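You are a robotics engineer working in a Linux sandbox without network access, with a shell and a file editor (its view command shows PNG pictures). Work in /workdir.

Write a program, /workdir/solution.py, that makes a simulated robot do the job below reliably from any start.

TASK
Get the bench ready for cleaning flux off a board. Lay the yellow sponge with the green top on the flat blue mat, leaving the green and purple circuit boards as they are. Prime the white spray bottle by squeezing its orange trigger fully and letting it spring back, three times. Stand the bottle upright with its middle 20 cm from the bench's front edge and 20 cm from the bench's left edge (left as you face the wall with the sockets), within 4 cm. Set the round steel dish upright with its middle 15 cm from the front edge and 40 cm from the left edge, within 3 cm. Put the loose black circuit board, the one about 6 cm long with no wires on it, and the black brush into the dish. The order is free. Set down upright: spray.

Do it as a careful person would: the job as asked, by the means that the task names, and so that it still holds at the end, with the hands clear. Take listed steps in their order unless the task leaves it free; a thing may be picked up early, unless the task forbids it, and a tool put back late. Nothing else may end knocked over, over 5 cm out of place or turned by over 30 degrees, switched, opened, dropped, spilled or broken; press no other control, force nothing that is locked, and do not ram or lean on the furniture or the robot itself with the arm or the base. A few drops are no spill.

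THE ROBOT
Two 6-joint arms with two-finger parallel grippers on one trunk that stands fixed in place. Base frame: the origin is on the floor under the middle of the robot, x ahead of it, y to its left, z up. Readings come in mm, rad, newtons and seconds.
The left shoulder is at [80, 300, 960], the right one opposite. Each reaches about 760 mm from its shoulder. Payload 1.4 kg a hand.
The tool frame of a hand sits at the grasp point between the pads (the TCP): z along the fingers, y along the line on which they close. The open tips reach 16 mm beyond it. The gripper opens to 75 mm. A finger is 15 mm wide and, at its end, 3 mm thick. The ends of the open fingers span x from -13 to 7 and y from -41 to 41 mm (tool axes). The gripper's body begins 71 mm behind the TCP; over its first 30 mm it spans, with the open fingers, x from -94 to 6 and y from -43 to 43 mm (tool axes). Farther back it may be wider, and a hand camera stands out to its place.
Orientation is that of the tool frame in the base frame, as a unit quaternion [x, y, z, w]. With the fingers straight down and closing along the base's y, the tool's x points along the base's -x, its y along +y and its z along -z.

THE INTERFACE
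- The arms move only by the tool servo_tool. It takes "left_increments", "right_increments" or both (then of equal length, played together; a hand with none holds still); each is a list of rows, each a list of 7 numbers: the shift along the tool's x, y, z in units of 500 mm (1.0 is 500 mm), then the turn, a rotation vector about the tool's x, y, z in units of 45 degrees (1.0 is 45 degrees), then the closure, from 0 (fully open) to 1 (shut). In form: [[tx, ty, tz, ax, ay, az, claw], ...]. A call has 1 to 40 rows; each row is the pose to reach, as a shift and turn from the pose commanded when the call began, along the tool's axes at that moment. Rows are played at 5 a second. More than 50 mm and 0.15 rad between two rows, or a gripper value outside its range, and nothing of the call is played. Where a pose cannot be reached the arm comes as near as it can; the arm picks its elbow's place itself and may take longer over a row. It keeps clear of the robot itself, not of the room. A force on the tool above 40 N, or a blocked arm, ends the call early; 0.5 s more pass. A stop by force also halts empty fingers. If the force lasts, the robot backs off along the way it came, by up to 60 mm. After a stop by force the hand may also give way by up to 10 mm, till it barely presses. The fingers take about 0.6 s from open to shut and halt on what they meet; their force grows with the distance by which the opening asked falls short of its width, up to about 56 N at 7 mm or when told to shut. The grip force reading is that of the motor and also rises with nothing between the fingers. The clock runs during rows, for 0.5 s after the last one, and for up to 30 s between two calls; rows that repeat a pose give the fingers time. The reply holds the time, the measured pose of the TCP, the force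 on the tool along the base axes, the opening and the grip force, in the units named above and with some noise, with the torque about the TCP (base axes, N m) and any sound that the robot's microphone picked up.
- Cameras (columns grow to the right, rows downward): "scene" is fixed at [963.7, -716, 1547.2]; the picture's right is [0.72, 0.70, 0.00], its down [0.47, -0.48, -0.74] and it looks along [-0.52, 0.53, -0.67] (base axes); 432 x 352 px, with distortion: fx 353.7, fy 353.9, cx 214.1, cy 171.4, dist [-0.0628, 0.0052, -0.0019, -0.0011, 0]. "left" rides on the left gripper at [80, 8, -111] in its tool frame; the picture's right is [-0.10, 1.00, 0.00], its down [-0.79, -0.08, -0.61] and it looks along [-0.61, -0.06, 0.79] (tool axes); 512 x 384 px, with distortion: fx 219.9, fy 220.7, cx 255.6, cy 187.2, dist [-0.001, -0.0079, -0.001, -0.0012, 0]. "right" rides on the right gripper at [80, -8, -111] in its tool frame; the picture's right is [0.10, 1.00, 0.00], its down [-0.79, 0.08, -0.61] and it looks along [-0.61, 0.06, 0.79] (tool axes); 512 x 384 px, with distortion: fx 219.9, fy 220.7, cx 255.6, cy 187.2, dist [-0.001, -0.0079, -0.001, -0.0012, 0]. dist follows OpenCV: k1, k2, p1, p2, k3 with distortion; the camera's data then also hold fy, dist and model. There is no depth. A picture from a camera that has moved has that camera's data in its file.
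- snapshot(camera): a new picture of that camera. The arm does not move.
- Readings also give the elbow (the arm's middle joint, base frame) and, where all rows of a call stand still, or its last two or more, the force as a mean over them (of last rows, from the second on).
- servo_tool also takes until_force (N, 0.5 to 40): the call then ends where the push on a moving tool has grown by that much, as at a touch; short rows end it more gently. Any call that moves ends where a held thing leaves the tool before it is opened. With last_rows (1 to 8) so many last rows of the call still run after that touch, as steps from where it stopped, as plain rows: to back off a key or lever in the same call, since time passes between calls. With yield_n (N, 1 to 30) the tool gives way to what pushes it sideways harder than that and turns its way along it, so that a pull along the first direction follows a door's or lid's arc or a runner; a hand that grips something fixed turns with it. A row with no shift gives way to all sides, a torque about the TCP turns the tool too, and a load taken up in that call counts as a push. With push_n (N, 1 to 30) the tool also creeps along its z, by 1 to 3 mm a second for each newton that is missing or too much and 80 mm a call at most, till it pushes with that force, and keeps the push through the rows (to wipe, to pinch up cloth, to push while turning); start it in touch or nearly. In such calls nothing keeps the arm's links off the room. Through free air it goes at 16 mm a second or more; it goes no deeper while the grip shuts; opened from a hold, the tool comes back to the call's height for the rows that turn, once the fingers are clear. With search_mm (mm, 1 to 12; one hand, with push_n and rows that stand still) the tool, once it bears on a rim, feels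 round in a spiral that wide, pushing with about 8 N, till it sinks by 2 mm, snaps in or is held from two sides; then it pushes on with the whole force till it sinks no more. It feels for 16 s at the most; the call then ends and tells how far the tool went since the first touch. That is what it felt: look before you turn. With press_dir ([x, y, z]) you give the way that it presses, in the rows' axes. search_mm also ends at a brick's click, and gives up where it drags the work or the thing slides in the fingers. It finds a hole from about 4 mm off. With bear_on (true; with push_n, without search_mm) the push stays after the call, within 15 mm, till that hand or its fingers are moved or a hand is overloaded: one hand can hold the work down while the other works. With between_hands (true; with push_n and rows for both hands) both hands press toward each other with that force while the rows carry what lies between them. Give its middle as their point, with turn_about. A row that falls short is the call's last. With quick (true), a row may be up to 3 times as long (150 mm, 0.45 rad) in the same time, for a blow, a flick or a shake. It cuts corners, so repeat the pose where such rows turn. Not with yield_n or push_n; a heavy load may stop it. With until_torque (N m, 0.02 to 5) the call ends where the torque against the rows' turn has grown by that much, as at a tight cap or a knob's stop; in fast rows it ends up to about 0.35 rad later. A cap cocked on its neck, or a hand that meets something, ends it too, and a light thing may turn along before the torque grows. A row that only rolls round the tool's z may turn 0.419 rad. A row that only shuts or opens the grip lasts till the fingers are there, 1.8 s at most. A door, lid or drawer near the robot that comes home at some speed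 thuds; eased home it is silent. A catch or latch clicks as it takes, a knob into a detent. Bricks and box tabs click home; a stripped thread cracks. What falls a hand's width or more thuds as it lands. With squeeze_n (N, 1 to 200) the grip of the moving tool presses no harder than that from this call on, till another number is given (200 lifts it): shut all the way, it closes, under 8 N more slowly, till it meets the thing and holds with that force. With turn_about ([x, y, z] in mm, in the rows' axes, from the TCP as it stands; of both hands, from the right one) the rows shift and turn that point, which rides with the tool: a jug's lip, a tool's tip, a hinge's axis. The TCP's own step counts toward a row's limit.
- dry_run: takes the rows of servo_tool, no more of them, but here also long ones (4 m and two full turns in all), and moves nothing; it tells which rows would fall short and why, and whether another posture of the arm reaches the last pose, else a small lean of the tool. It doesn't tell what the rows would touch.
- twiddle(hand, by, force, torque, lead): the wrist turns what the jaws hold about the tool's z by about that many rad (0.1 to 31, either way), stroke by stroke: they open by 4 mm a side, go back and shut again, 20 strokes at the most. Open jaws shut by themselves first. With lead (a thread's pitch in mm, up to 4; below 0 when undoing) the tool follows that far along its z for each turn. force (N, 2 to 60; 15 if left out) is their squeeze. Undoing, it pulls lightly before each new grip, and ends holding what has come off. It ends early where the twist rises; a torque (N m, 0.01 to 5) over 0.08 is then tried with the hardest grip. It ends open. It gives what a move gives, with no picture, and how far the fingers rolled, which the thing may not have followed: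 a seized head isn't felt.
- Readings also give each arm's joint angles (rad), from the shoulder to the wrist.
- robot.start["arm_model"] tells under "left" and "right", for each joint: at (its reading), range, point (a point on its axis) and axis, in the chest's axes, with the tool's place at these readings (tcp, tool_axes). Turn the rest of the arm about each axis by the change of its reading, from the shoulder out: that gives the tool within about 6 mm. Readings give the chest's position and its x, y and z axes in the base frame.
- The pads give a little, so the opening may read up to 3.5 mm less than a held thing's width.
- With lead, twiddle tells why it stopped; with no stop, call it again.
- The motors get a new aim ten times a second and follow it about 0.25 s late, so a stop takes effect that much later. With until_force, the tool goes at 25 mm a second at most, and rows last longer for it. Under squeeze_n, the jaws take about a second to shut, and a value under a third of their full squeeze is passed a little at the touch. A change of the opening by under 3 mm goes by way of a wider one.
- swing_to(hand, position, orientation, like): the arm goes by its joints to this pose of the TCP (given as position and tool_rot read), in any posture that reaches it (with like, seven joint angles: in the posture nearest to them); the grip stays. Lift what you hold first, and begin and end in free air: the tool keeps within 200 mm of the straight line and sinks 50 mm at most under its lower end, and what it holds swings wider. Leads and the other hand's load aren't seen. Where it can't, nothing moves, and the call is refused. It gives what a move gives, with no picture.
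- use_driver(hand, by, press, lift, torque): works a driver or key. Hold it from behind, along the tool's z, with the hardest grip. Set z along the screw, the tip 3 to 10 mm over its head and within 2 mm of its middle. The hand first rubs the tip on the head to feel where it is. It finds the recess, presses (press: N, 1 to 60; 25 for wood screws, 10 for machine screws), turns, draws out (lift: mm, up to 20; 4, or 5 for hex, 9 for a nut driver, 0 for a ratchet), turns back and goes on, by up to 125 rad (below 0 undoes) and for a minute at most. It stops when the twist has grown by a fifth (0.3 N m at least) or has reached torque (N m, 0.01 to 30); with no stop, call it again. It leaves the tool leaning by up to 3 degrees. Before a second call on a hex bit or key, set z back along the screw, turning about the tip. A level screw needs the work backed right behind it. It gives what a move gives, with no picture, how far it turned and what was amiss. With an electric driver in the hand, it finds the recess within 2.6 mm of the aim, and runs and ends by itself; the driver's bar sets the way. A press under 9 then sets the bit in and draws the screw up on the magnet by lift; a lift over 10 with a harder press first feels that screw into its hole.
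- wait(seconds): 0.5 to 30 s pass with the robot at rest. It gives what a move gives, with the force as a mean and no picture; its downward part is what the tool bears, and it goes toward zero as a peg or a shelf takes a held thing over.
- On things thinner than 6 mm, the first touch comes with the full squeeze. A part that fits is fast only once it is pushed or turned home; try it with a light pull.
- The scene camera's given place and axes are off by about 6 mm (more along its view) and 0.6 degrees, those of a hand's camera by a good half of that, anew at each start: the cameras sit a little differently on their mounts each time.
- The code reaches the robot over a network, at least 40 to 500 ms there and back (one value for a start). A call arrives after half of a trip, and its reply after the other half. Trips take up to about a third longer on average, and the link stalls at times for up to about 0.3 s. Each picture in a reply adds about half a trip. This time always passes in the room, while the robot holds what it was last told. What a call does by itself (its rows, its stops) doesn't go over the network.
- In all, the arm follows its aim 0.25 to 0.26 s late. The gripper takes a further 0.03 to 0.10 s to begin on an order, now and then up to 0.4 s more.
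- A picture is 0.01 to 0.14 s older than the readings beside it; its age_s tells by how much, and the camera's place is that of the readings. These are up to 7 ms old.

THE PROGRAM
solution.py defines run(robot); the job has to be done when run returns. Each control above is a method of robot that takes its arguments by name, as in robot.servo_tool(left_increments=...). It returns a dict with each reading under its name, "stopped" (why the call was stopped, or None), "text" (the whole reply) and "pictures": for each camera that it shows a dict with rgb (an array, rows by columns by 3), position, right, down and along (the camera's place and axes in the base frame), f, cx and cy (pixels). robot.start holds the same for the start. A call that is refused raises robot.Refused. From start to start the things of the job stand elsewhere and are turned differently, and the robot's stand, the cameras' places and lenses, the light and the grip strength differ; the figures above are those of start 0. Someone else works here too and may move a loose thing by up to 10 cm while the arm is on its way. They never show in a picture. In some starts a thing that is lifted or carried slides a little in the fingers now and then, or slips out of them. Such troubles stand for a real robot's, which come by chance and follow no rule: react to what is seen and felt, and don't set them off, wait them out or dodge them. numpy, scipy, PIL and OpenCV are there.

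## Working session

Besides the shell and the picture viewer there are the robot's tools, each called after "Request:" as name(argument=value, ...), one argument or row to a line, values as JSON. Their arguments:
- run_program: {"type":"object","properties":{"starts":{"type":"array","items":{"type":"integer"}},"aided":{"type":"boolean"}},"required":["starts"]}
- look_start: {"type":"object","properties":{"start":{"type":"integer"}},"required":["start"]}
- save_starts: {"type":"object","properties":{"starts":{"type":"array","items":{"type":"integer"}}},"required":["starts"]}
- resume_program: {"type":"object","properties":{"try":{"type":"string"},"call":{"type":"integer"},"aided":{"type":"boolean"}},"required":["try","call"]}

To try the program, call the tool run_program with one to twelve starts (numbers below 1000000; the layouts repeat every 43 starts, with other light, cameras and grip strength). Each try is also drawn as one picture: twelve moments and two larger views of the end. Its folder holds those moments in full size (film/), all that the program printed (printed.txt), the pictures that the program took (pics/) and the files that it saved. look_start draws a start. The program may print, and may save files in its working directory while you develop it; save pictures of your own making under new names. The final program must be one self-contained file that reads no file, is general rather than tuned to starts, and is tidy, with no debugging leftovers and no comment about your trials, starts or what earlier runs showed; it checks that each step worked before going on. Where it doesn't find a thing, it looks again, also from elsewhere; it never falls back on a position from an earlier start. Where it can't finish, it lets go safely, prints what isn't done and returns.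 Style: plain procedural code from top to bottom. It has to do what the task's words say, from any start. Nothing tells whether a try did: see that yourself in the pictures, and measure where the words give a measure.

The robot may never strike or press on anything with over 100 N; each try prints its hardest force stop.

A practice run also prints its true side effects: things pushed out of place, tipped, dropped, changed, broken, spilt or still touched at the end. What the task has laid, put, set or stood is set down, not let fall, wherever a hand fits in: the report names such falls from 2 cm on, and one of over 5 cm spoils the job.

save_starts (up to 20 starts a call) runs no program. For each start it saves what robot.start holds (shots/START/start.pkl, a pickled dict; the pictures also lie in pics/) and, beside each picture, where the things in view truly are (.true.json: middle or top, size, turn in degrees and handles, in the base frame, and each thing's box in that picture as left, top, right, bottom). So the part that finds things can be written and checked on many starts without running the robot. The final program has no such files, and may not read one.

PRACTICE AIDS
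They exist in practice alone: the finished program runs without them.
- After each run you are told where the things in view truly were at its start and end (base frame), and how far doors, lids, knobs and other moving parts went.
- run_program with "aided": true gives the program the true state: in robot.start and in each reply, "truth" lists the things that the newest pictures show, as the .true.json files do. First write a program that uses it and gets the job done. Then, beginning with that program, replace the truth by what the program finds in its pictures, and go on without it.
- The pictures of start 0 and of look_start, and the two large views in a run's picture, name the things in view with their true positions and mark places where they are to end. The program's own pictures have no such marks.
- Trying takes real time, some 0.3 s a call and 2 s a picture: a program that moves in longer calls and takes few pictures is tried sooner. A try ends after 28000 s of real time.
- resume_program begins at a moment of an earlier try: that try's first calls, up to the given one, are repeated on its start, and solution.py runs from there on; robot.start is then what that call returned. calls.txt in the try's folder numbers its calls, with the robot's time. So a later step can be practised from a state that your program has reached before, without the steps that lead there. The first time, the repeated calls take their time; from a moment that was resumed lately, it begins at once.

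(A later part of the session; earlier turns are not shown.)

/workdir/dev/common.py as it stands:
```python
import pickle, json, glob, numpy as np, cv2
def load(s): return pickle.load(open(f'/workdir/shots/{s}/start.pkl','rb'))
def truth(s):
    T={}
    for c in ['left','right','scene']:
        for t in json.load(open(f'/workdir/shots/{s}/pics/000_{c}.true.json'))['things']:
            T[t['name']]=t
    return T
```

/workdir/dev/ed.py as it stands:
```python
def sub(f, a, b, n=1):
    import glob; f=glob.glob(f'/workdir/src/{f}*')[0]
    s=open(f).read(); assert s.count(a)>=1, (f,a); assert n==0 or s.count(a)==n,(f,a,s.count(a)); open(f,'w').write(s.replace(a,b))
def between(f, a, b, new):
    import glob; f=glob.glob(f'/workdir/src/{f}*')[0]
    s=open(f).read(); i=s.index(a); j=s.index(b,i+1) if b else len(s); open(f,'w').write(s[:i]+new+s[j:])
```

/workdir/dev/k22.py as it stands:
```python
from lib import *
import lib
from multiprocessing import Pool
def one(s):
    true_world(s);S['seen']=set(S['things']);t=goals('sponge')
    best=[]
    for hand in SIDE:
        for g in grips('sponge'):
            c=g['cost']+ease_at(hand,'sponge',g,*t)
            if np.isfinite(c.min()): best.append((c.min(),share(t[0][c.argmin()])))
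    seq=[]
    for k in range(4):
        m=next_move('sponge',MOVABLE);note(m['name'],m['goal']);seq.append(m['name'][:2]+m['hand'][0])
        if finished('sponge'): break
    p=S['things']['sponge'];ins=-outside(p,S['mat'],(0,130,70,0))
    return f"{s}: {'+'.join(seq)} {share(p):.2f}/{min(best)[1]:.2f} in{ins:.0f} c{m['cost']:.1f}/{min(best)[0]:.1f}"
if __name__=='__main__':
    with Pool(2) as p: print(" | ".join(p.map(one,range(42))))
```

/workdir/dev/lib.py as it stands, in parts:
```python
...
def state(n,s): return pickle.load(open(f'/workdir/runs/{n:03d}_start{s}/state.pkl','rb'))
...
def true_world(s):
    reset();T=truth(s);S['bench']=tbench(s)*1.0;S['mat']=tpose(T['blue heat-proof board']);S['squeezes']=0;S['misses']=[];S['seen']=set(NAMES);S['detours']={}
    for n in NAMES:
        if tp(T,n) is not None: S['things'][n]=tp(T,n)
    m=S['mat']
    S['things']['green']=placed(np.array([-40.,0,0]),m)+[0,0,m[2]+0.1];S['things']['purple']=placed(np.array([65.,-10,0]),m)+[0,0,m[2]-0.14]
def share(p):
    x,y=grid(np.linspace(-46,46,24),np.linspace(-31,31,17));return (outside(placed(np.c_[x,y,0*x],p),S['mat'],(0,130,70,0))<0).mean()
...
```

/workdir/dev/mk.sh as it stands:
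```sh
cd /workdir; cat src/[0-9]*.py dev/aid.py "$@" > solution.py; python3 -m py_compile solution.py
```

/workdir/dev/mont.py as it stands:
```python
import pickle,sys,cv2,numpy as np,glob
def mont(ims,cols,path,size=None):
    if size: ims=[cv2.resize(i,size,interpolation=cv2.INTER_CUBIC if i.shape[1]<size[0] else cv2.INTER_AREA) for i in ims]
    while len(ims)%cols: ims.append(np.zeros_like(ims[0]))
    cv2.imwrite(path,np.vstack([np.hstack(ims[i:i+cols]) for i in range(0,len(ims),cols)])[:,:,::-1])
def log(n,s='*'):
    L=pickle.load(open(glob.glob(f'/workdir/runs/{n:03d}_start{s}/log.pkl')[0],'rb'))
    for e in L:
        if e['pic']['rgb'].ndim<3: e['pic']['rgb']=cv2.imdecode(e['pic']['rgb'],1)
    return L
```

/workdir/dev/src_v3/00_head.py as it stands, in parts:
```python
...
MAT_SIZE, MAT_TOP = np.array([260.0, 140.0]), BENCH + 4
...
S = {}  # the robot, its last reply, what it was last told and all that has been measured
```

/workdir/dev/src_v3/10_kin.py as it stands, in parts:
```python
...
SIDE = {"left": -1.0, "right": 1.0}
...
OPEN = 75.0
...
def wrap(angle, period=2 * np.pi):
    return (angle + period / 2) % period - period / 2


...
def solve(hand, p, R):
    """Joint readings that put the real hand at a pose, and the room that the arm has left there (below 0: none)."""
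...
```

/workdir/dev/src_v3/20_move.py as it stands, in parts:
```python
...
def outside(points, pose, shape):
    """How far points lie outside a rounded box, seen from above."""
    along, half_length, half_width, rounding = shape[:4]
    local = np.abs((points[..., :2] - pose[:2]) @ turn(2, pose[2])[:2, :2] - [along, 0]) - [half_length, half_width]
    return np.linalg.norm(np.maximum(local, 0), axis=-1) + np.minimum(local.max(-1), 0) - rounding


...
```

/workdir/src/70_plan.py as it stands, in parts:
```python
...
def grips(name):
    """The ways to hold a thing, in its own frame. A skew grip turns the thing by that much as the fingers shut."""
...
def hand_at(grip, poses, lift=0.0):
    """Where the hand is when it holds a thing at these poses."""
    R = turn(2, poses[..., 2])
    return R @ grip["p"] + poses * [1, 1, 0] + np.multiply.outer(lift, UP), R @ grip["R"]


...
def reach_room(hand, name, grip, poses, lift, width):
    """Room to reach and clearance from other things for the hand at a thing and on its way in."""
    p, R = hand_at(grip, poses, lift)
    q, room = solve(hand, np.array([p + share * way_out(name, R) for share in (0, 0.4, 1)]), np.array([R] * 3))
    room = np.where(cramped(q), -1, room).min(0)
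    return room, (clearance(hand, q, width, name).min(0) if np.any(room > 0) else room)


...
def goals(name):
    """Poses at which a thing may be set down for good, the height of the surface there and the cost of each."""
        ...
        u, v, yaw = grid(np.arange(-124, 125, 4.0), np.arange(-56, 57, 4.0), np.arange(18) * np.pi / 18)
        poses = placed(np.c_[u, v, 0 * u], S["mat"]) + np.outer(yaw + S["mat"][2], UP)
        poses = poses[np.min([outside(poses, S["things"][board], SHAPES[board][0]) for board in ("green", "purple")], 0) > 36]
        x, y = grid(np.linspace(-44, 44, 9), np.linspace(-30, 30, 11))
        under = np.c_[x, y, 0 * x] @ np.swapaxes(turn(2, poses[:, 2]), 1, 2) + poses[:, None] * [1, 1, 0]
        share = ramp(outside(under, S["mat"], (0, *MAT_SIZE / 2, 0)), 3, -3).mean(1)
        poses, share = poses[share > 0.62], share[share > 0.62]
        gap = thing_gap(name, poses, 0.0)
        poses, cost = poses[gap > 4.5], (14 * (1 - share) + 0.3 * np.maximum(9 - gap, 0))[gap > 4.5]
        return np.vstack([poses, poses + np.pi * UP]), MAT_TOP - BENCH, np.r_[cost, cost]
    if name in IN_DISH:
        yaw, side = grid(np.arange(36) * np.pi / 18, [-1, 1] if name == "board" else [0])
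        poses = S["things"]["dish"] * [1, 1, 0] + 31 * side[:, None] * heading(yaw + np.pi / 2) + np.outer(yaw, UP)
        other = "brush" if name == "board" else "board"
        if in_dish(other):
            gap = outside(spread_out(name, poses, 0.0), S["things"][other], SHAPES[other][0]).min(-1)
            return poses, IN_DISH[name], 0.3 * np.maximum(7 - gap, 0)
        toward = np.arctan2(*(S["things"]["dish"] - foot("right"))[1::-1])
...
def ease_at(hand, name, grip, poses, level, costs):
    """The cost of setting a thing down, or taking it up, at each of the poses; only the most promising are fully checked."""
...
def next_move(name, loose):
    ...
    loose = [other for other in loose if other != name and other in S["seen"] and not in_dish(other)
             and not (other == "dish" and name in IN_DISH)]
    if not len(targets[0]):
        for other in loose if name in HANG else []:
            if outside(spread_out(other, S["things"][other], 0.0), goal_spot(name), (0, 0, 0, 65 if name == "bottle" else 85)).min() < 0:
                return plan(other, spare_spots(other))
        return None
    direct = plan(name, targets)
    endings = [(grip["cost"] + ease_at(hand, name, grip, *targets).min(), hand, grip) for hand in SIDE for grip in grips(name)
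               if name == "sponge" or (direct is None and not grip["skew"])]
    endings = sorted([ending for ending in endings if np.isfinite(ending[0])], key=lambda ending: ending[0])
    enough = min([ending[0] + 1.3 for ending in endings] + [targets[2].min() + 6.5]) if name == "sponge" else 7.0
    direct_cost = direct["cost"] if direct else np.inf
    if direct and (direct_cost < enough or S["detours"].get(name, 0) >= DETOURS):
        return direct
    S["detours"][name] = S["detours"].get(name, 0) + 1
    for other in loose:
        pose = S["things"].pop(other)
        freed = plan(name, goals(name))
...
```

Request:
run_program(
  starts=[42,6020,6021,6022,6023,6024,6027,6028,6029,6030,6031,6032],
)

```text
start 42: the program ran to its end; ended at 627 s after 253 calls; force stops 0; side effects: none; picture: runs/046_start42/film.png
truly, at the start (base frame, mm): sponge middle [424.0, 9.0, 816.0]; blue heat-proof board middle [625.0, -20.0, 802.0], turned -90.0 degrees; flux remover spray middle [414.0, 191.0, 912.0], turned -25.0 degrees; flux remover spray trigger middle [386.0, 204.0, 980.0], turned to -0.0 degrees (shut 0.0, open 20.0); bench left corner top [450.0, 70.0, 800.0], turned -90.0 degrees; parts dish middle [436.0, -169.0, 821.0], turned 147.0 degrees; spare controller board middle [543.0, -358.0, 806.0], turned 95.0 degrees; flux brush middle [325.0, -456.0, 805.0], turned 68.0 degrees; purple pasted board middle [615.0, -85.0, 806.0], turned -98.0 degrees
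truly, at the end (base frame, mm): sponge middle [604.0, 92.0, 820.0]; blue heat-proof board middle [625.0, -20.0, 802.0], turned -90.0 degrees; flux remover spray middle [472.0, 118.0, 912.0], turned -70.0 degrees; flux remover spray trigger middle [461.0, 147.0, 980.0], turned to -0.0 degrees (shut 0.0, open 20.0); parts dish middle [435.0, -90.0, 821.0], turned 157.0 degrees; spare controller board middle [420.0, -62.0, 820.0], turned 30.0 degrees; flux brush middle [434.0, -89.0, 837.0], turned 30.0 degrees
truly, parts that move: flux remover spray trigger turns from 0 (shut) to 20 (open) degrees: -0 at the start, -0 to 20 on the way, -0 at the end; station power key slides from 0 (shut) to 2 (open) mm: -0 at the start, -0 to -0 on the way, -0 at the end; station heat dial turns from -80 (shut) to 80 (open) degrees: -80 at the start, -80 to -80 on the way, -80 at the end; fume fan power key slides from 0 (shut) to 2 (open) mm: -0 at the start, -0 to -0 on the way, -0 at the end; fan rotor turns from 0 (shut) to 360 (open) degrees: -0 at the start, -0 to -0 on the way, -0 at the end
All done.

start 6020: the program ran to its end; ended at 438 s after 213 calls; force stops 0; side effects: none; picture: runs/046_start6020/film.png
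truly, at the start (base frame, mm): sponge middle [513.0, 57.0, 816.0]; blue heat-proof board middle [725.0, -20.0, 802.0], turned -90.0 degrees; flux remover spray middle [636.0, 261.0, 912.0], turned -128.0 degrees; flux remover spray trigger middle [655.0, 285.0, 980.0], turned to -0.0 degrees (shut 0.0, open 20.0); bench left corner top [550.0, 70.0, 800.0], turned -90.0 degrees; parts dish middle [473.0, -199.0, 821.0], turned 140.0 degrees; spare controller board middle [611.0, -364.0, 806.0], turned -51.0 degrees; flux brush middle [524.0, -516.0, 805.0], turned -134.0 degrees
truly, at the end (base frame, mm): sponge middle [702.0, 94.0, 820.0]; blue heat-proof board middle [725.0, -20.0, 802.0], turned -90.0 degrees; flux remover spray middle [569.0, 97.0, 912.0], turned -144.0 degrees; flux remover spray trigger middle [594.0, 115.0, 980.0], turned to -0.0 degrees (shut 0.0, open 20.0); bench left corner top [550.0, 70.0, 800.0], turned -90.0 degrees; parts dish middle [529.0, -87.0, 821.0], turned 148.0 degrees; spare controller board middle [523.0, -56.0, 820.0], turned 20.0 degrees; flux brush middle [528.0, -86.0, 836.0], turned -160.0 degrees
truly, parts that move: flux remover spray trigger turns from 0 (shut) to 20 (open) degrees: -0 at the start, -0 to 20 on the way, -0 at the end; station heat dial turns from -80 (shut) to 80 (open) degrees: -80 at the start, -80 to -80 on the way, -80 at the end; station power key slides from 0 (shut) to 2 (open) mm: -0 at the start, -0 to -0 on the way, -0 at the end
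All done.

start 6021: the program ran to its end; ended at 482 s after 221 calls; force stops 0; side effects: none; picture: runs/046_start6021/film.png
truly, at the start (base frame, mm): sponge middle [386.0, 40.0, 816.0]; blue heat-proof board middle [675.0, 80.0, 802.0], turned -90.0 degrees; flux remover spray middle [538.0, 329.0, 912.0], turned -29.0 degrees; flux remover spray trigger middle [511.0, 344.0, 980.0], turned to -0.0 degrees (shut 0.0, open 20.0); bench left corner top [500.0, 170.0, 800.0], turned -90.0 degrees; parts dish middle [469.0, -127.0, 821.0], turned -130.0 degrees; spare controller board middle [555.0, -333.0, 806.0], turned 78.0 degrees; flux brush middle [450.0, -417.0, 805.0], turned 105.0 degrees
truly, at the end (base frame, mm): sponge middle [658.0, 192.0, 820.0]; blue heat-proof board middle [675.0, 80.0, 802.0], turned -90.0 degrees; flux remover spray middle [518.0, 196.0, 912.0], turned 39.0 degrees; flux remover spray trigger middle [494.0, 177.0, 980.0], turned to -0.0 degrees (shut 0.0, open 20.0); bench left corner top [500.0, 170.0, 800.0], turned -90.0 degrees; parts dish middle [483.0, 12.0, 821.0], turned -123.0 degrees; spare controller board middle [469.0, 40.0, 820.0], turned 39.0 degrees; flux brush middle [483.0, 11.0, 837.0], turned -150.0 degrees
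truly, parts that move: flux remover spray trigger turns from 0 (shut) to 20 (open) degrees: -0 at the start, -0 to 20 on the way, -0 at the end; station heat dial turns from -80 (shut) to 80 (open) degrees: -80 at the start, -80 to -80 on the way, -80 at the end; station power key slides from 0 (shut) to 2 (open) mm: -0 at the start, -0 to -0 on the way, -0 at the end
All done.

start 6022: the program ran to its end; ended at 597 s after 278 calls; force stops 0; side effects: none; picture: runs/046_start6022/film.png
truly, at the start (base frame, mm): sponge middle [525.0, 63.0, 816.0]; blue heat-proof board middle [675.0, -20.0, 802.0], turned -90.0 degrees; flux remover spray middle [425.0, 209.0, 912.0], turned -1.0 degrees; flux remover spray trigger middle [394.0, 210.0, 980.0], turned to -0.0 degrees (shut 0.0, open 20.0); bench left corner top [500.0, 70.0, 800.0], turned -90.0 degrees; parts dish middle [459.0, -210.0, 821.0], turned 130.0 degrees; spare controller board middle [633.0, -193.0, 806.0], turned -21.0 degrees; flux brush middle [498.0, -402.0, 805.0], turned 15.0 degrees
truly, at the end (base frame, mm): sponge middle [643.0, 96.0, 820.0]; blue heat-proof board middle [675.0, -20.0, 802.0], turned -90.0 degrees; flux remover spray middle [519.0, 100.0, 912.0], turned 4.0 degrees; flux remover spray trigger middle [489.0, 97.0, 980.0], turned to -0.0 degrees (shut 0.0, open 20.0); bench left corner top [500.0, 70.0, 800.0], turned -90.0 degrees; parts dish middle [473.0, -99.0, 821.0], turned 128.0 degrees; spare controller board middle [464.0, -67.0, 820.0], turned 20.0 degrees; flux brush middle [492.0, -94.0, 833.0], turned 27.0 degrees
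truly, parts that move: flux remover spray trigger turns from 0 (shut) to 20 (open) degrees: -0 at the start, -0 to 20 on the way, -0 at the end; station heat dial turns from -80 (shut) to 80 (open) degrees: -80 at the start, -80 to -80 on the way, -80 at the end; station power key slides from 0 (shut) to 2 (open) mm: -0 at the start, -0 to -0 on the way, -0 at the end; hot plate power key slides from 0 (shut) to 2 (open) mm: -0 at the start, -0 to -0 on the way, -0 at the end
All done.

start 6023: the program ran to its end; ended at 470 s after 205 calls; force stops 0; side effects: none; picture: runs/046_start6023/film.png
truly, at the start (base frame, mm): sponge middle [399.0, -77.0, 816.0]; blue heat-proof board middle [675.0, -20.0, 802.0], turned -90.0 degrees; flux remover spray middle [468.0, 251.0, 912.0], turned 83.0 degrees; flux remover spray trigger middle [464.0, 221.0, 980.0], turned to -0.0 degrees (shut 0.0, open 20.0); bench left corner top [500.0, 70.0, 800.0], turned -90.0 degrees; parts dish middle [482.0, -259.0, 821.0], turned -82.0 degrees; spare controller board middle [599.0, -238.0, 806.0], turned -91.0 degrees; flux brush middle [505.0, -459.0, 805.0], turned -104.0 degrees
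truly, at the end (base frame, mm): sponge middle [650.0, 90.0, 820.0]; blue heat-proof board middle [675.0, -20.0, 802.0], turned -90.0 degrees; flux remover spray middle [526.0, 99.0, 912.0], turned 70.0 degrees; flux remover spray trigger middle [516.0, 70.0, 980.0], turned to -0.0 degrees (shut 0.0, open 20.0); bench left corner top [500.0, 70.0, 800.0], turned -90.0 degrees; parts dish middle [479.0, -91.0, 821.0], turned -82.0 degrees; spare controller board middle [496.0, -117.0, 820.0], turned -151.0 degrees; flux brush middle [464.0, -100.0, 833.0], turned -155.0 degrees
truly, parts that move: flux remover spray trigger turns from 0 (shut) to 20 (open) degrees: -0 at the start, -0 to 20 on the way, -0 at the end; station heat dial turns from -80 (shut) to 80 (open) degrees: -80 at the start, -80 to -80 on the way, -80 at the end
All done.

start 6024: the program ran to its end; ended at 527 s after 217 calls; force stops 0; side effects: none; picture: runs/046_start6024/film.png
truly, at the start (base frame, mm): sponge middle [432.0, 173.0, 816.0]; blue heat-proof board middle [725.0, 80.0, 802.0], turned -90.0 degrees; flux remover spray middle [524.0, 314.0, 912.0], turned -55.0 degrees; flux remover spray trigger middle [507.0, 339.0, 980.0], turned to -0.0 degrees (shut 0.0, open 20.0); bench left corner top [550.0, 170.0, 800.0], turned -90.0 degrees; parts dish middle [535.0, -70.0, 821.0], turned -10.0 degrees; spare controller board middle [721.0, -115.0, 806.0], turned 107.0 degrees; flux brush middle [440.0, -328.0, 805.0], turned 7.0 degrees; black shrink sleeve middle [795.0, -220.0, 802.0], turned 10.0 degrees; red shrink sleeve middle [820.0, -180.0, 802.0], turned -25.0 degrees
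truly, at the end (base frame, mm): sponge middle [706.0, 193.0, 820.0]; blue heat-proof board middle [725.0, 80.0, 802.0], turned -90.0 degrees; flux remover spray middle [564.0, 212.0, 912.0], turned -40.0 degrees; flux remover spray trigger middle [541.0, 232.0, 980.0], turned to -0.0 degrees (shut 0.0, open 20.0); bench left corner top [550.0, 170.0, 800.0], turned -90.0 degrees; parts dish middle [534.0, 9.0, 821.0], turned -4.0 degrees; spare controller board middle [535.0, 45.0, 820.0], turned -180.0 degrees; flux brush middle [541.0, 11.0, 831.0], turned 10.0 degrees
truly, parts that move: flux remover spray trigger turns from 0 (shut) to 20 (open) degrees: -0 at the start, -0 to 20 on the way, -0 at the end; station heat dial turns from -80 (shut) to 80 (open) degrees: -80 at the start, -80 to -80 on the way, -80 at the end
All done.

start 6027: the program ran to its end; ended at 549 s after 253 calls; force stops 0; side effects: none; picture: runs/046_start6027/film.png
truly, at the start (base frame, mm): sponge middle [445.0, 123.0, 816.0]; blue heat-proof board middle [675.0, 80.0, 802.0], turned -90.0 degrees; flux remover spray middle [441.0, 285.0, 912.0], turned 100.0 degrees; flux remover spray trigger middle [447.0, 254.0, 980.0], turned to -0.0 degrees (shut 0.0, open 20.0); bench left corner top [500.0, 170.0, 800.0], turned -90.0 degrees; parts dish middle [413.0, -163.0, 821.0], turned -1.0 degrees; spare controller board middle [566.0, -312.0, 806.0], turned 72.0 degrees; flux brush middle [475.0, -411.0, 805.0], turned 85.0 degrees
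truly, at the end (base frame, mm): sponge middle [655.0, 193.0, 820.0]; blue heat-proof board middle [675.0, 80.0, 802.0], turned -90.0 degrees; flux remover spray middle [531.0, 207.0, 912.0], turned -114.0 degrees; flux remover spray trigger middle [543.0, 235.0, 980.0], turned to -0.0 degrees (shut 0.0, open 20.0); bench left corner top [500.0, 170.0, 800.0], turned -90.0 degrees; parts dish middle [483.0, 11.0, 821.0], turned 10.0 degrees; spare controller board middle [465.0, 38.0, 820.0], turned 41.0 degrees; flux brush middle [472.0, 0.0, 832.0], turned 41.0 degrees
truly, parts that move: flux remover spray trigger turns from 0 (shut) to 20 (open) degrees: -0 at the start, -0 to 20 on the way, -0 at the end; station heat dial turns from -80 (shut) to 80 (open) degrees: -80 at the start, -80 to -80 on the way, -80 at the end; station power key slides from 0 (shut) to 2 (open) mm: -0 at the start, -0 to -0 on the way, -0 at the end; hot plate power key slides from 0 (shut) to 2 (open) mm: -0 at the start, -0 to -0 on the way, -0 at the end
All done.

start 6028: the program ran to its end; ended at 441 s after 206 calls; force stops 0; side effects: none; picture: runs/046_start6028/film.png
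truly, at the start (base frame, mm): sponge middle [502.0, 27.0, 816.0]; blue heat-proof board middle [675.0, 30.0, 802.0], turned -90.0 degrees; flux remover spray middle [506.0, 223.0, 912.0], turned -147.0 degrees; flux remover spray trigger middle [532.0, 239.0, 980.0], turned to -0.0 degrees (shut 0.0, open 20.0); bench left corner top [500.0, 120.0, 800.0], turned -90.0 degrees; parts dish middle [462.0, -153.0, 821.0], turned 164.0 degrees; spare controller board middle [573.0, -311.0, 806.0], turned 23.0 degrees; flux brush middle [401.0, -469.0, 805.0], turned 35.0 degrees
truly, at the end (base frame, mm): sponge middle [654.0, 139.0, 820.0]; blue heat-proof board middle [675.0, 30.0, 802.0], turned -90.0 degrees; flux remover spray middle [526.0, 147.0, 912.0], turned -142.0 degrees; flux remover spray trigger middle [550.0, 166.0, 980.0], turned to -0.0 degrees (shut 0.0, open 20.0); bench left corner top [500.0, 120.0, 800.0], turned -90.0 degrees; parts dish middle [486.0, -38.0, 821.0], turned 170.0 degrees; spare controller board middle [506.0, -62.0, 820.0], turned 29.0 degrees; flux brush middle [487.0, -38.0, 837.0], turned 19.0 degrees
truly, parts that move: flux remover spray trigger turns from 0 (shut) to 20 (open) degrees: -0 at the start, -0 to 20 on the way, -0 at the end; station heat dial turns from -80 (shut) to 80 (open) degrees: -80 at the start, -80 to -80 on the way, -80 at the end; station power key slides from 0 (shut) to 2 (open) mm: -0 at the start, -0 to -0 on the way, -0 at the end
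All done.

start 6029: the program ran to its end; ended at 479 s after 220 calls; force stops 0; side effects: none; picture: runs/046_start6029/film.png
truly, at the start (base frame, mm): sponge middle [461.0, -27.0, 816.0]; blue heat-proof board middle [675.0, 30.0, 802.0], turned -90.0 degrees; flux remover spray middle [385.0, 211.0, 912.0], turned 15.0 degrees; flux remover spray trigger middle [355.0, 203.0, 980.0], turned to -0.0 degrees (shut 0.0, open 20.0); bench left corner top [500.0, 120.0, 800.0], turned -90.0 degrees; parts dish middle [435.0, -262.0, 821.0], turned -160.0 degrees; spare controller board middle [577.0, -264.0, 806.0], turned 92.0 degrees; flux brush middle [507.0, -518.0, 805.0], turned 16.0 degrees
truly, at the end (base frame, mm): sponge middle [651.0, 143.0, 820.0]; blue heat-proof board middle [675.0, 30.0, 802.0], turned -90.0 degrees; flux remover spray middle [517.0, 145.0, 912.0], turned 24.0 degrees; flux remover spray trigger middle [489.0, 133.0, 980.0], turned to -0.0 degrees (shut 0.0, open 20.0); bench left corner top [500.0, 120.0, 800.0], turned -90.0 degrees; parts dish middle [478.0, -40.0, 821.0], turned -147.0 degrees; spare controller board middle [492.0, -65.0, 820.0], turned 30.0 degrees; flux brush middle [483.0, -36.0, 831.0], turned 20.0 degrees
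truly, parts that move: flux remover spray trigger turns from 0 (shut) to 20 (open) degrees: -0 at the start, -0 to 20 on the way, -0 at the end; station heat dial turns from -80 (shut) to 80 (open) degrees: -80 at the start, -80 to -80 on the way, -80 at the end; station power key slides from 0 (shut) to 2 (open) mm: -0 at the start, -0 to -0 on the way, -0 at the end
All done.

start 6030: the program ran to its end; ended at 486 s after 215 calls; force stops 0; side effects: none; picture: runs/046_start6030/film.png
truly, at the start (base frame, mm): sponge middle [434.0, -45.0, 816.0]; blue heat-proof board middle [625.0, -20.0, 802.0], turned -90.0 degrees; flux remover spray middle [399.0, 166.0, 912.0], turned -19.0 degrees; flux remover spray trigger middle [370.0, 176.0, 980.0], turned to -0.0 degrees (shut 0.0, open 20.0); bench left corner top [450.0, 70.0, 800.0], turned -90.0 degrees; parts dish middle [364.0, -241.0, 821.0], turned -75.0 degrees; spare controller board middle [553.0, -326.0, 806.0], turned 129.0 degrees; flux brush middle [504.0, -324.0, 805.0], turned -92.0 degrees; purple pasted board middle [615.0, -85.0, 806.0], turned -98.0 degrees
truly, at the end (base frame, mm): sponge middle [608.0, 91.0, 820.0]; blue heat-proof board middle [625.0, -20.0, 802.0], turned -90.0 degrees; flux remover spray middle [465.0, 98.0, 912.0], turned 11.0 degrees; flux remover spray trigger middle [435.0, 92.0, 980.0], turned to -0.0 degrees (shut 0.0, open 20.0); bench left corner top [450.0, 70.0, 800.0], turned -90.0 degrees; parts dish middle [421.0, -93.0, 821.0], turned -87.0 degrees; spare controller board middle [407.0, -63.0, 820.0], turned -151.0 degrees; flux brush middle [420.0, -94.0, 836.0], turned -140.0 degrees
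truly, parts that move: flux remover spray trigger turns from 0 (shut) to 20 (open) degrees: -0 at the start, -0 to 20 on the way, -0 at the end; station heat dial turns from -80 (shut) to 80 (open) degrees: -80 at the start, -80 to -80 on the way, -80 at the end; station power key slides from 0 (shut) to 2 (open) mm: -0 at the start, -0 to -0 on the way, -0 at the end; fume fan power key slides from 0 (shut) to 2 (open) mm: -0 at the start, -0 to -0 on the way, -0 at the end; fan rotor turns from 0 (shut) to 360 (open) degrees: -0 at the start, -0 to -0 on the way, -0 at the end; hot plate power key slides from 0 (shut) to 2 (open) mm: -0 at the start, -0 to -0 on the way, -0 at the end
All done.

start 6031: the program ran to its end; ended at 501 s after 211 calls; force stops 0; side effects: none; picture: runs/046_start6031/film.png
truly, at the start (base frame, mm): sponge middle [400.0, 87.0, 816.0]; blue heat-proof board middle [675.0, 30.0, 802.0], turned -90.0 degrees; flux remover spray middle [555.0, 255.0, 912.0], turned -88.0 degrees; flux remover spray trigger middle [554.0, 286.0, 980.0], turned to -0.0 degrees (shut 0.0, open 20.0); bench left corner top [500.0, 120.0, 800.0], turned -90.0 degrees; parts dish middle [414.0, -254.0, 821.0], turned 153.0 degrees; spare controller board middle [599.0, -323.0, 806.0], turned -154.0 degrees; flux brush middle [476.0, -427.0, 805.0], turned -155.0 degrees
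truly, at the end (base frame, mm): sponge middle [655.0, 138.0, 820.0]; blue heat-proof board middle [675.0, 30.0, 802.0], turned -90.0 degrees; flux remover spray middle [514.0, 170.0, 912.0], turned -50.0 degrees; flux remover spray trigger middle [495.0, 194.0, 980.0], turned to -0.0 degrees (shut 0.0, open 20.0); bench left corner top [500.0, 120.0, 800.0], turned -90.0 degrees; parts dish middle [478.0, -37.0, 821.0], turned 158.0 degrees; spare controller board middle [494.0, -60.0, 820.0], turned -148.0 degrees; flux brush middle [478.0, -37.0, 836.0], turned -151.0 degrees
truly, parts that move: flux remover spray trigger turns from 0 (shut) to 20 (open) degrees: -0 at the start, -0 to 20 on the way, -0 at the end; station heat dial turns from -80 (shut) to 80 (open) degrees: -80 at the start, -80 to -80 on the way, -80 at the end; station power key slides from 0 (shut) to 2 (open) mm: -0 at the start, -0 to -0 on the way, -0 at the end
All done.

start 6032: the program ran to its end; ended at 468 s after 221 calls; force stops 0; side effects: none; picture: runs/046_start6032/film.png
truly, at the start (base frame, mm): sponge middle [364.0, 74.0, 816.0]; blue heat-proof board middle [675.0, 80.0, 802.0], turned -90.0 degrees; flux remover spray middle [519.0, 270.0, 912.0], turned -102.0 degrees; flux remover spray trigger middle [525.0, 300.0, 980.0], turned to -0.0 degrees (shut 0.0, open 20.0); bench left corner top [500.0, 170.0, 800.0], turned -90.0 degrees; parts dish middle [472.0, -190.0, 821.0], turned -175.0 degrees; spare controller board middle [675.0, -93.0, 806.0], turned 65.0 degrees; flux brush middle [457.0, -428.0, 805.0], turned -134.0 degrees; green power board middle [675.0, 120.0, 809.0], turned -84.0 degrees
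truly, at the end (base frame, mm): sponge middle [656.0, 191.0, 820.0]; blue heat-proof board middle [675.0, 80.0, 802.0], turned -90.0 degrees; flux remover spray middle [532.0, 200.0, 912.0], turned -130.0 degrees; flux remover spray trigger middle [552.0, 224.0, 980.0], turned to -0.0 degrees (shut 0.0, open 20.0); bench left corner top [500.0, 170.0, 800.0], turned -90.0 degrees; parts dish middle [478.0, 11.0, 821.0], turned -164.0 degrees; spare controller board middle [497.0, -13.0, 820.0], turned 41.0 degrees; flux brush middle [478.0, 10.0, 837.0], turned -140.0 degrees
truly, parts that move: flux remover spray trigger turns from 0 (shut) to 20 (open) degrees: -0 at the start, -0 to 20 on the way, -0 at the end; station heat dial turns from -80 (shut) to 80 (open) degrees: -80 at the start, -80 to -80 on the way, -80 at the end; station power key slides from 0 (shut) to 2 (open) mm: -0 at the start, -0 to -0 on the way, -0 at the end
All done.
```

```bash
cd /workdir; for d in runs/045_start*; do echo "$(grep ' move dish' $d/trace.txt | tail -1 | cut -c1-70) | $(grep ' check ' $d/trace.txt | tail -1 | grep -o 'dish [^|]*' | head -1)"; done; python3 - <<'P'
import pickle,glob,numpy as np
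np.set_printoptions(precision=3,suppress=True)
for f in sorted(glob.glob('/workdir/runs/045*/state.pkl')):
    s=pickle.load(open(f,'rb'));print(f[-14:-10],s['bench'],s['things']['dish'][:2],s['things']['bottle'][:2])
P
```

```text
297 move dish right [ 431.1 -312.9    0.1] [530.9   3.8   0.3] 0.02 0. | dish [-1.  3.] z821 t0 
290 move dish left [ 444.1 -183.5   -0. ] [485.7 -49.5   0. ] 0.00 0.3 | dish [6. 3.] z821 t0 
533 move dish right [ 482.  -277.4    0.1] [531.7   4.2   0. ] 0.01 0. | dish [1. 2.] z821 t0 
283 move dish left [469.2 -82.7  -0. ] [530.2   2.    0. ] 0.00 0.30 3 | dish [0. 1.] z821 t0 
375 move dish right [ 507.2 -194.1   -0. ] [534.9 -45.3   0. ] 0.00 0. | dish [4. 3.] z821 t0 
283 move dish right [ 515.8 -239.1   -0.2] [528.2 -51.6   6. ] 0.01 0. | dish [-2. -3.] z821 t0 
349 move dish right [ 469.  -223.2    0. ] [520.  -99.6   0. ] 0.00 0. | dish [-10.   1.] z821 t0 
355 move dish left [ 425.7 -205.4   -0. ] [476.9 -47.1   0. ] 0.00 0.3 | dish [-5.  2.] z821 t0 
301 move dish left [ 431.4 -214.9    0.1] [483.9 -45.    0. ] 0.01 0.3 | dish [3. 3.] z821 t0 
287 move dish left [ 470.3 -149.5    0. ] [528.7   2.2   0. ] 0.01 0.3 | dish [-4.  2.] z821 t0 
307 move dish left [ 429.4 -125.9    0.1] [481.6   0.3   0. ] 0.01 0.3 | dish [-0. -2.] z821 t0 
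350 move dish left [ 464.  -128.2   -0.1] [478.7 -43.7   0. ] 0.01 0.3 | dish [1. 6.] z821 t0 
5423 [379.666 403.364   0.003] [532.302  10.532] [573.34  199.553]
5424 [335.169 350.321   0.001] [481.112 -45.403] [529.503 150.063]
5434 [380.305 403.664   0.004] [530.673   9.91 ] [575.066 219.929]
5435 [378.897 401.513   0.003] [533.501   7.819] [586.325 197.902]
5436 [383.896 354.304   0.003] [533.463 -38.999] [578.281 149.051]
5440 [377.992 348.342   0.   ] [528.543 -46.854] [570.446 154.183]
5442 [366.759 299.157   0.008] [519.935 -91.877] [562.758  96.74 ]
5444 [325.707 352.471   0.003] [478.58  -37.592] [526.87  155.124]
5446 [332.237 354.338   0.004] [478.707 -44.175] [536.994 156.751]
5448 [379.059 402.327  -0.001] [537.454   8.265] [568.339 221.334]
5456 [334.607 401.393  -0.008] [484.841   8.875] [531.211 199.19 ]
5457 [329.014 356.372  -0.001] [476.688 -40.208] [528.115 157.164]
```

View /workdir/runs/046_start42/film.png

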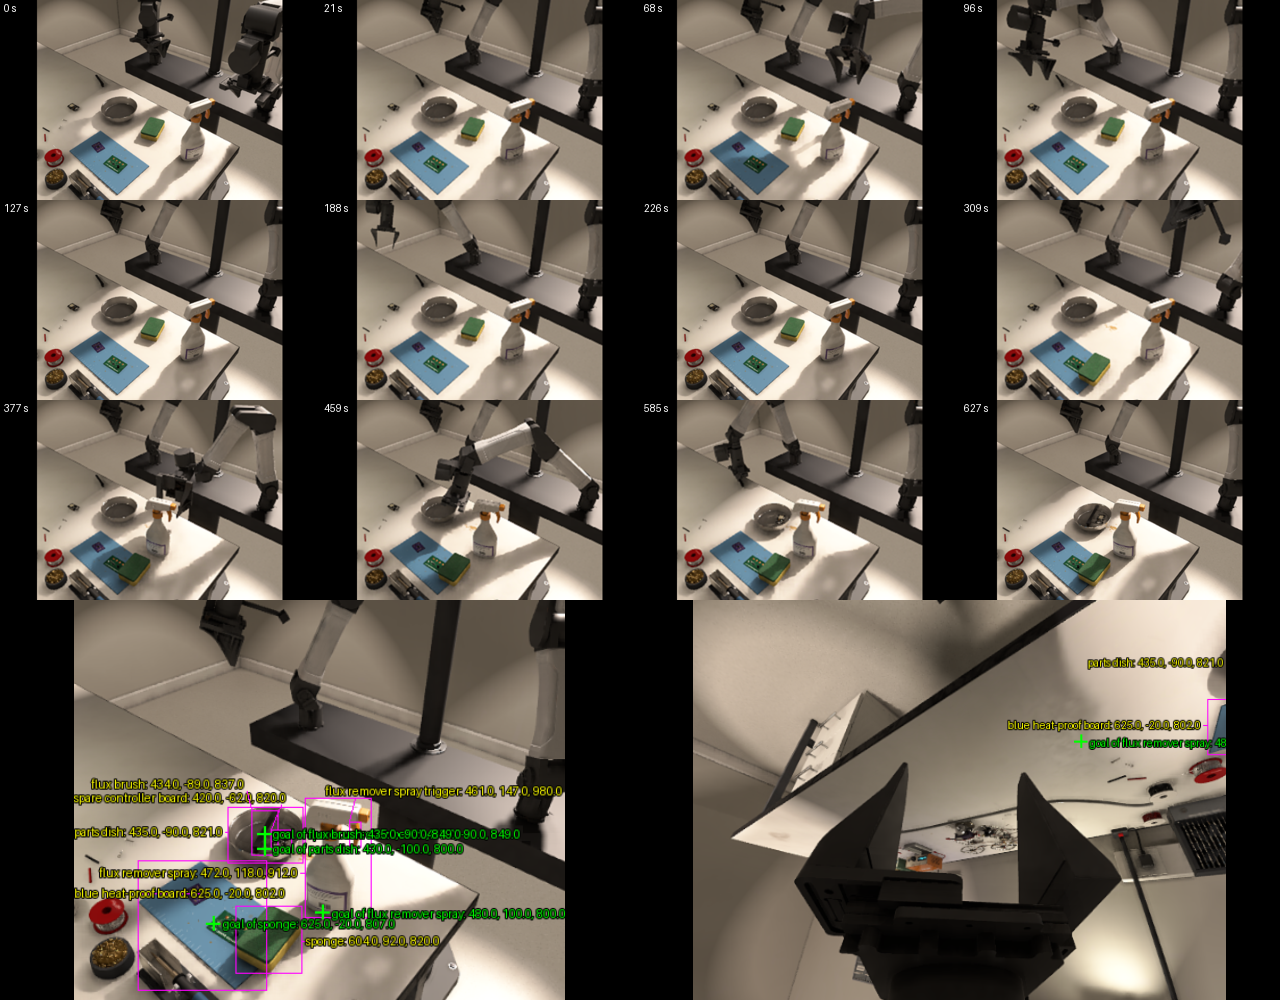

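```bash
cd /workdir/dev; cat > k27.py <<'P'
from lib import *
from multiprocessing import Pool
def one(s):
    true_world(s)
    for n in ('bottle','dish','board','brush'): S['things'].pop(n,None)
    t=goals('sponge');best=[]
    depth=-outside(t[0],S['mat'],(0,130,70,0))
    for hand in SIDE:
        for g in grips('sponge'):
            if g['cost']>4: continue
            room=solve(hand,*hand_at(g,t[0],t[1]))[1]
            ok=np.flatnonzero(room>3)
            if not len(ok): continue
            r,gap=reach_room(hand,'sponge',g,t[0][ok],t[1],OPEN)
            for k in ok[(r>3)&(gap+8>1)]: best.append((depth[k],k,hand[0]))
    best.sort(reverse=True)
    sh={k:share(t[0][k]) for k in {b[1] for b in best}}
    d=best[0];c=max(best,key=lambda b:sh[b[1]])
    f=lambda b:f"in{b[0]:.0f} {sh[b[1]]:.2f} {b[2]} {(t[0][b[1]]-S['mat'])[:2].round()} {np.degrees(wrap(t[0][b[1]][2],np.pi)):.0f}"
    return f"{s}: mat {S['mat'][:2]} {np.degrees(S['mat'][2]):.0f}: deepest {f(d)} | fullest {f(c)}"
if __name__=='__main__':
    with Pool(2) as p: print("\n".join(p.map(one,[0,1,2,5,6,10,16,18,22,24,30,33,36,40])))
P
time python3 k27.py
```

```text
0: mat [725. -20.] -90: deepest in26 0.68 l [-44. 104.] 20 | fullest in18 0.77 l [ -8. 112.] 10
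1: mat [675.  80.] -90: deepest in26 0.69 l [-44. 104.] 40 | fullest in18 0.78 l [-20. 112.] 20
2: mat [675. -20.] -90: deepest in26 0.69 r [-44. 104.] 40 | fullest in18 0.78 l [-20. 112.] 20
5: mat [725.  80.] -90: deepest in26 0.69 l [-44. 104.] 40 | fullest in18 0.78 l [-20. 112.] 20
6: mat [675.  30.] -90: deepest in26 0.69 l [-44. 104.] 40 | fullest in18 0.78 l [-20. 112.] 20
10: mat [625. -20.] -90: deepest in26 0.75 r [  36. -104.] 60 | fullest in18 0.78 r [-20. 112.] 20
16: mat [733.  65.] 87: deepest in26 0.69 l [ -49. -102.] -33 | fullest in22 0.81 l [-46.  42.] -53
18: mat [721. -18.] 92: deepest in26 0.69 r [ -40. -105.] -28 | fullest in22 0.83 l [-49.  38.] -58
22: mat [731.  72.] 90: deepest in26 0.69 l [ -44. -104.] -30 | fullest in22 0.83 l [-48.  44.] -60
24: mat [725. -20.] -90: deepest in26 0.68 l [-44. 104.] 20 | fullest in18 0.77 l [ -8. 112.] 10
30: mat [725.  80.] -90: deepest in26 0.69 l [-44. 104.] 40 | fullest in18 0.78 l [-20. 112.] 20
33: mat [675. -60.] 92: deepest in30 0.84 r [-43.  91.] 72 | fullest in26 0.89 r [-47.  74.] 72
36: mat [625.  80.] -90: deepest in26 0.75 r [  36. -104.] 60 | fullest in18 0.78 l [-20. 112.] 20
40: mat [675. 130.] -90: deepest in26 0.69 l [-44. 104.] 40 | fullest in18 0.78 l [-20. 112.] 20
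real	0m5.306s
user	0m8.084s
sys	0m1.036s
```

```bash
cd /workdir/dev; rm -rf src_v3; cp -r ../src src_v3; python3 - <<'P'
from ed import *
sub('70','''        poses, cost = poses[gap > 4.5], (14 * (1 - share) + 0.3 * np.maximum(9 - gap, 0))[gap > 4.5]
''','''        cost = 14 * (1 - share) + 0.3 * np.maximum(9 - gap, 0) + 0.12 * np.maximum(18 + outside(poses, S["mat"], (0, *MAT_SIZE / 2, 0)), 0)
        poses, cost = poses[gap > 4.5], cost[gap > 4.5]
''')
sub('70','''    endings = [(grip["cost"] + ease_at(hand, name, grip, *targets).min(), hand, grip) for hand in SIDE for grip in grips(name)
               if name == "sponge" or (direct is None and not grip["skew"])]
''','''    aside = {other: S["things"].pop(other) for other in loose if name == "sponge"}
    endings = [(grip["cost"] + ease_at(hand, name, grip, *targets).min(), hand, grip) for hand in SIDE for grip in grips(name)
               if name == "sponge" or (direct is None and not grip["skew"])]
    S["things"].update(aside)
''')
P
sed -i 's/range(42)/range(43)/' k22.py; ls ../shots | wc -l; ls ../shots | grep -x 42; sed -i 's/range(43)/range(42)/' k22.py; time python3 k22.py
```

```text
42
0: spl 0.73/0.73 in18 c5.7/5.6 | 1: spl 0.77/0.77 in18 c5.0/4.9 | 2: spl 0.77/0.77 in18 c5.1/5.0 | 3: spl 0.77/0.77 in18 c5.2/5.0 | 4: spl 0.77/0.77 in18 c5.2/5.0 | 5: spl 0.77/0.77 in18 c5.2/5.0 | 6: bol+spl 0.77/0.64 in18 c5.0/6.6 | 7: bol+spl 0.77/0.77 in18 c5.2/4.9 | 8: spl 0.76/0.76 in18 c5.3/5.2 | 9: spl 0.77/0.77 in18 c5.0/4.9 | 10: spl 0.77/0.77 in18 c5.0/4.8 | 11: spl 0.77/0.77 in18 c5.1/4.9 | 12: spl 0.76/0.76 in18 c5.2/5.2 | 13: spl 0.77/0.77 in18 c5.1/5.0 | 14: spl 0.77/0.77 in18 c5.2/4.9 | 15: spl 0.77/0.77 in18 c5.1/5.0 | 16: spr 0.71/0.81 in14 c7.9/5.3 | 17: spl 0.77/0.77 in18 c5.0/5.0 | 18: bol+spl 0.77/0.72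 in18 c5.4/6.1 | 19: spl 0.77/0.77 in18 c5.1/5.0 | 20: spl 0.77/0.77 in18 c4.9/4.7 | 21: spl 0.77/0.77 in18 c4.8/4.7 | 22: spr 0.68/0.65 in14 c8.2/7.4 | 23: spl 0.77/0.77 in18 c5.1/5.0 | 24: bol+spl 0.73/0.73 in18 c5.8/5.8 | 25: bol+spl 0.77/0.77 in18 c5.1/4.9 | 26: dil+spr+spl 0.77/0.77 in18 c5.1/4.9 | 27: spl 0.77/0.77 in18 c5.1/4.8 | 28: bol+spl 0.77/0.77 in18 c5.1/4.9 | 29: spl 0.77/0.77 in18 c5.3/5.0 | 30: spl 0.64/0.77 in22 c15.0/5.0 | 31: spl 0.77/0.77 in18 c5.3/5.0 | 32: spl 0.77/0.77 in18 c5.0/4.9 | 33: spl 0.83/0.83 in22 c4.1/3.9 | 34: spl 0.77/0.77 in18 c5.1/5.0 | 35: spl 0.77/0.77 in18 c5.2/5.0 | 36: spl 0.77/0.77 in18 c4.7/4.7 | 37: spl 0.77/0.77 in18 c5.0/4.9 | 38: bol+spl 0.73/0.77 in18 c5.6/4.9 | 39: bol+spl 0.77/0.77 in18 c5.2/4.9 | 40: spl 0.76/0.76 in18 c5.6/5.3 | 41: spl 0.77/0.77 in18 c5.0/4.8
real	1m13.667s
user	2m0.486s
sys	0m6.830s
```

```bash
cd /workdir; sh dev/mk.sh
```

```text
(no output)
```

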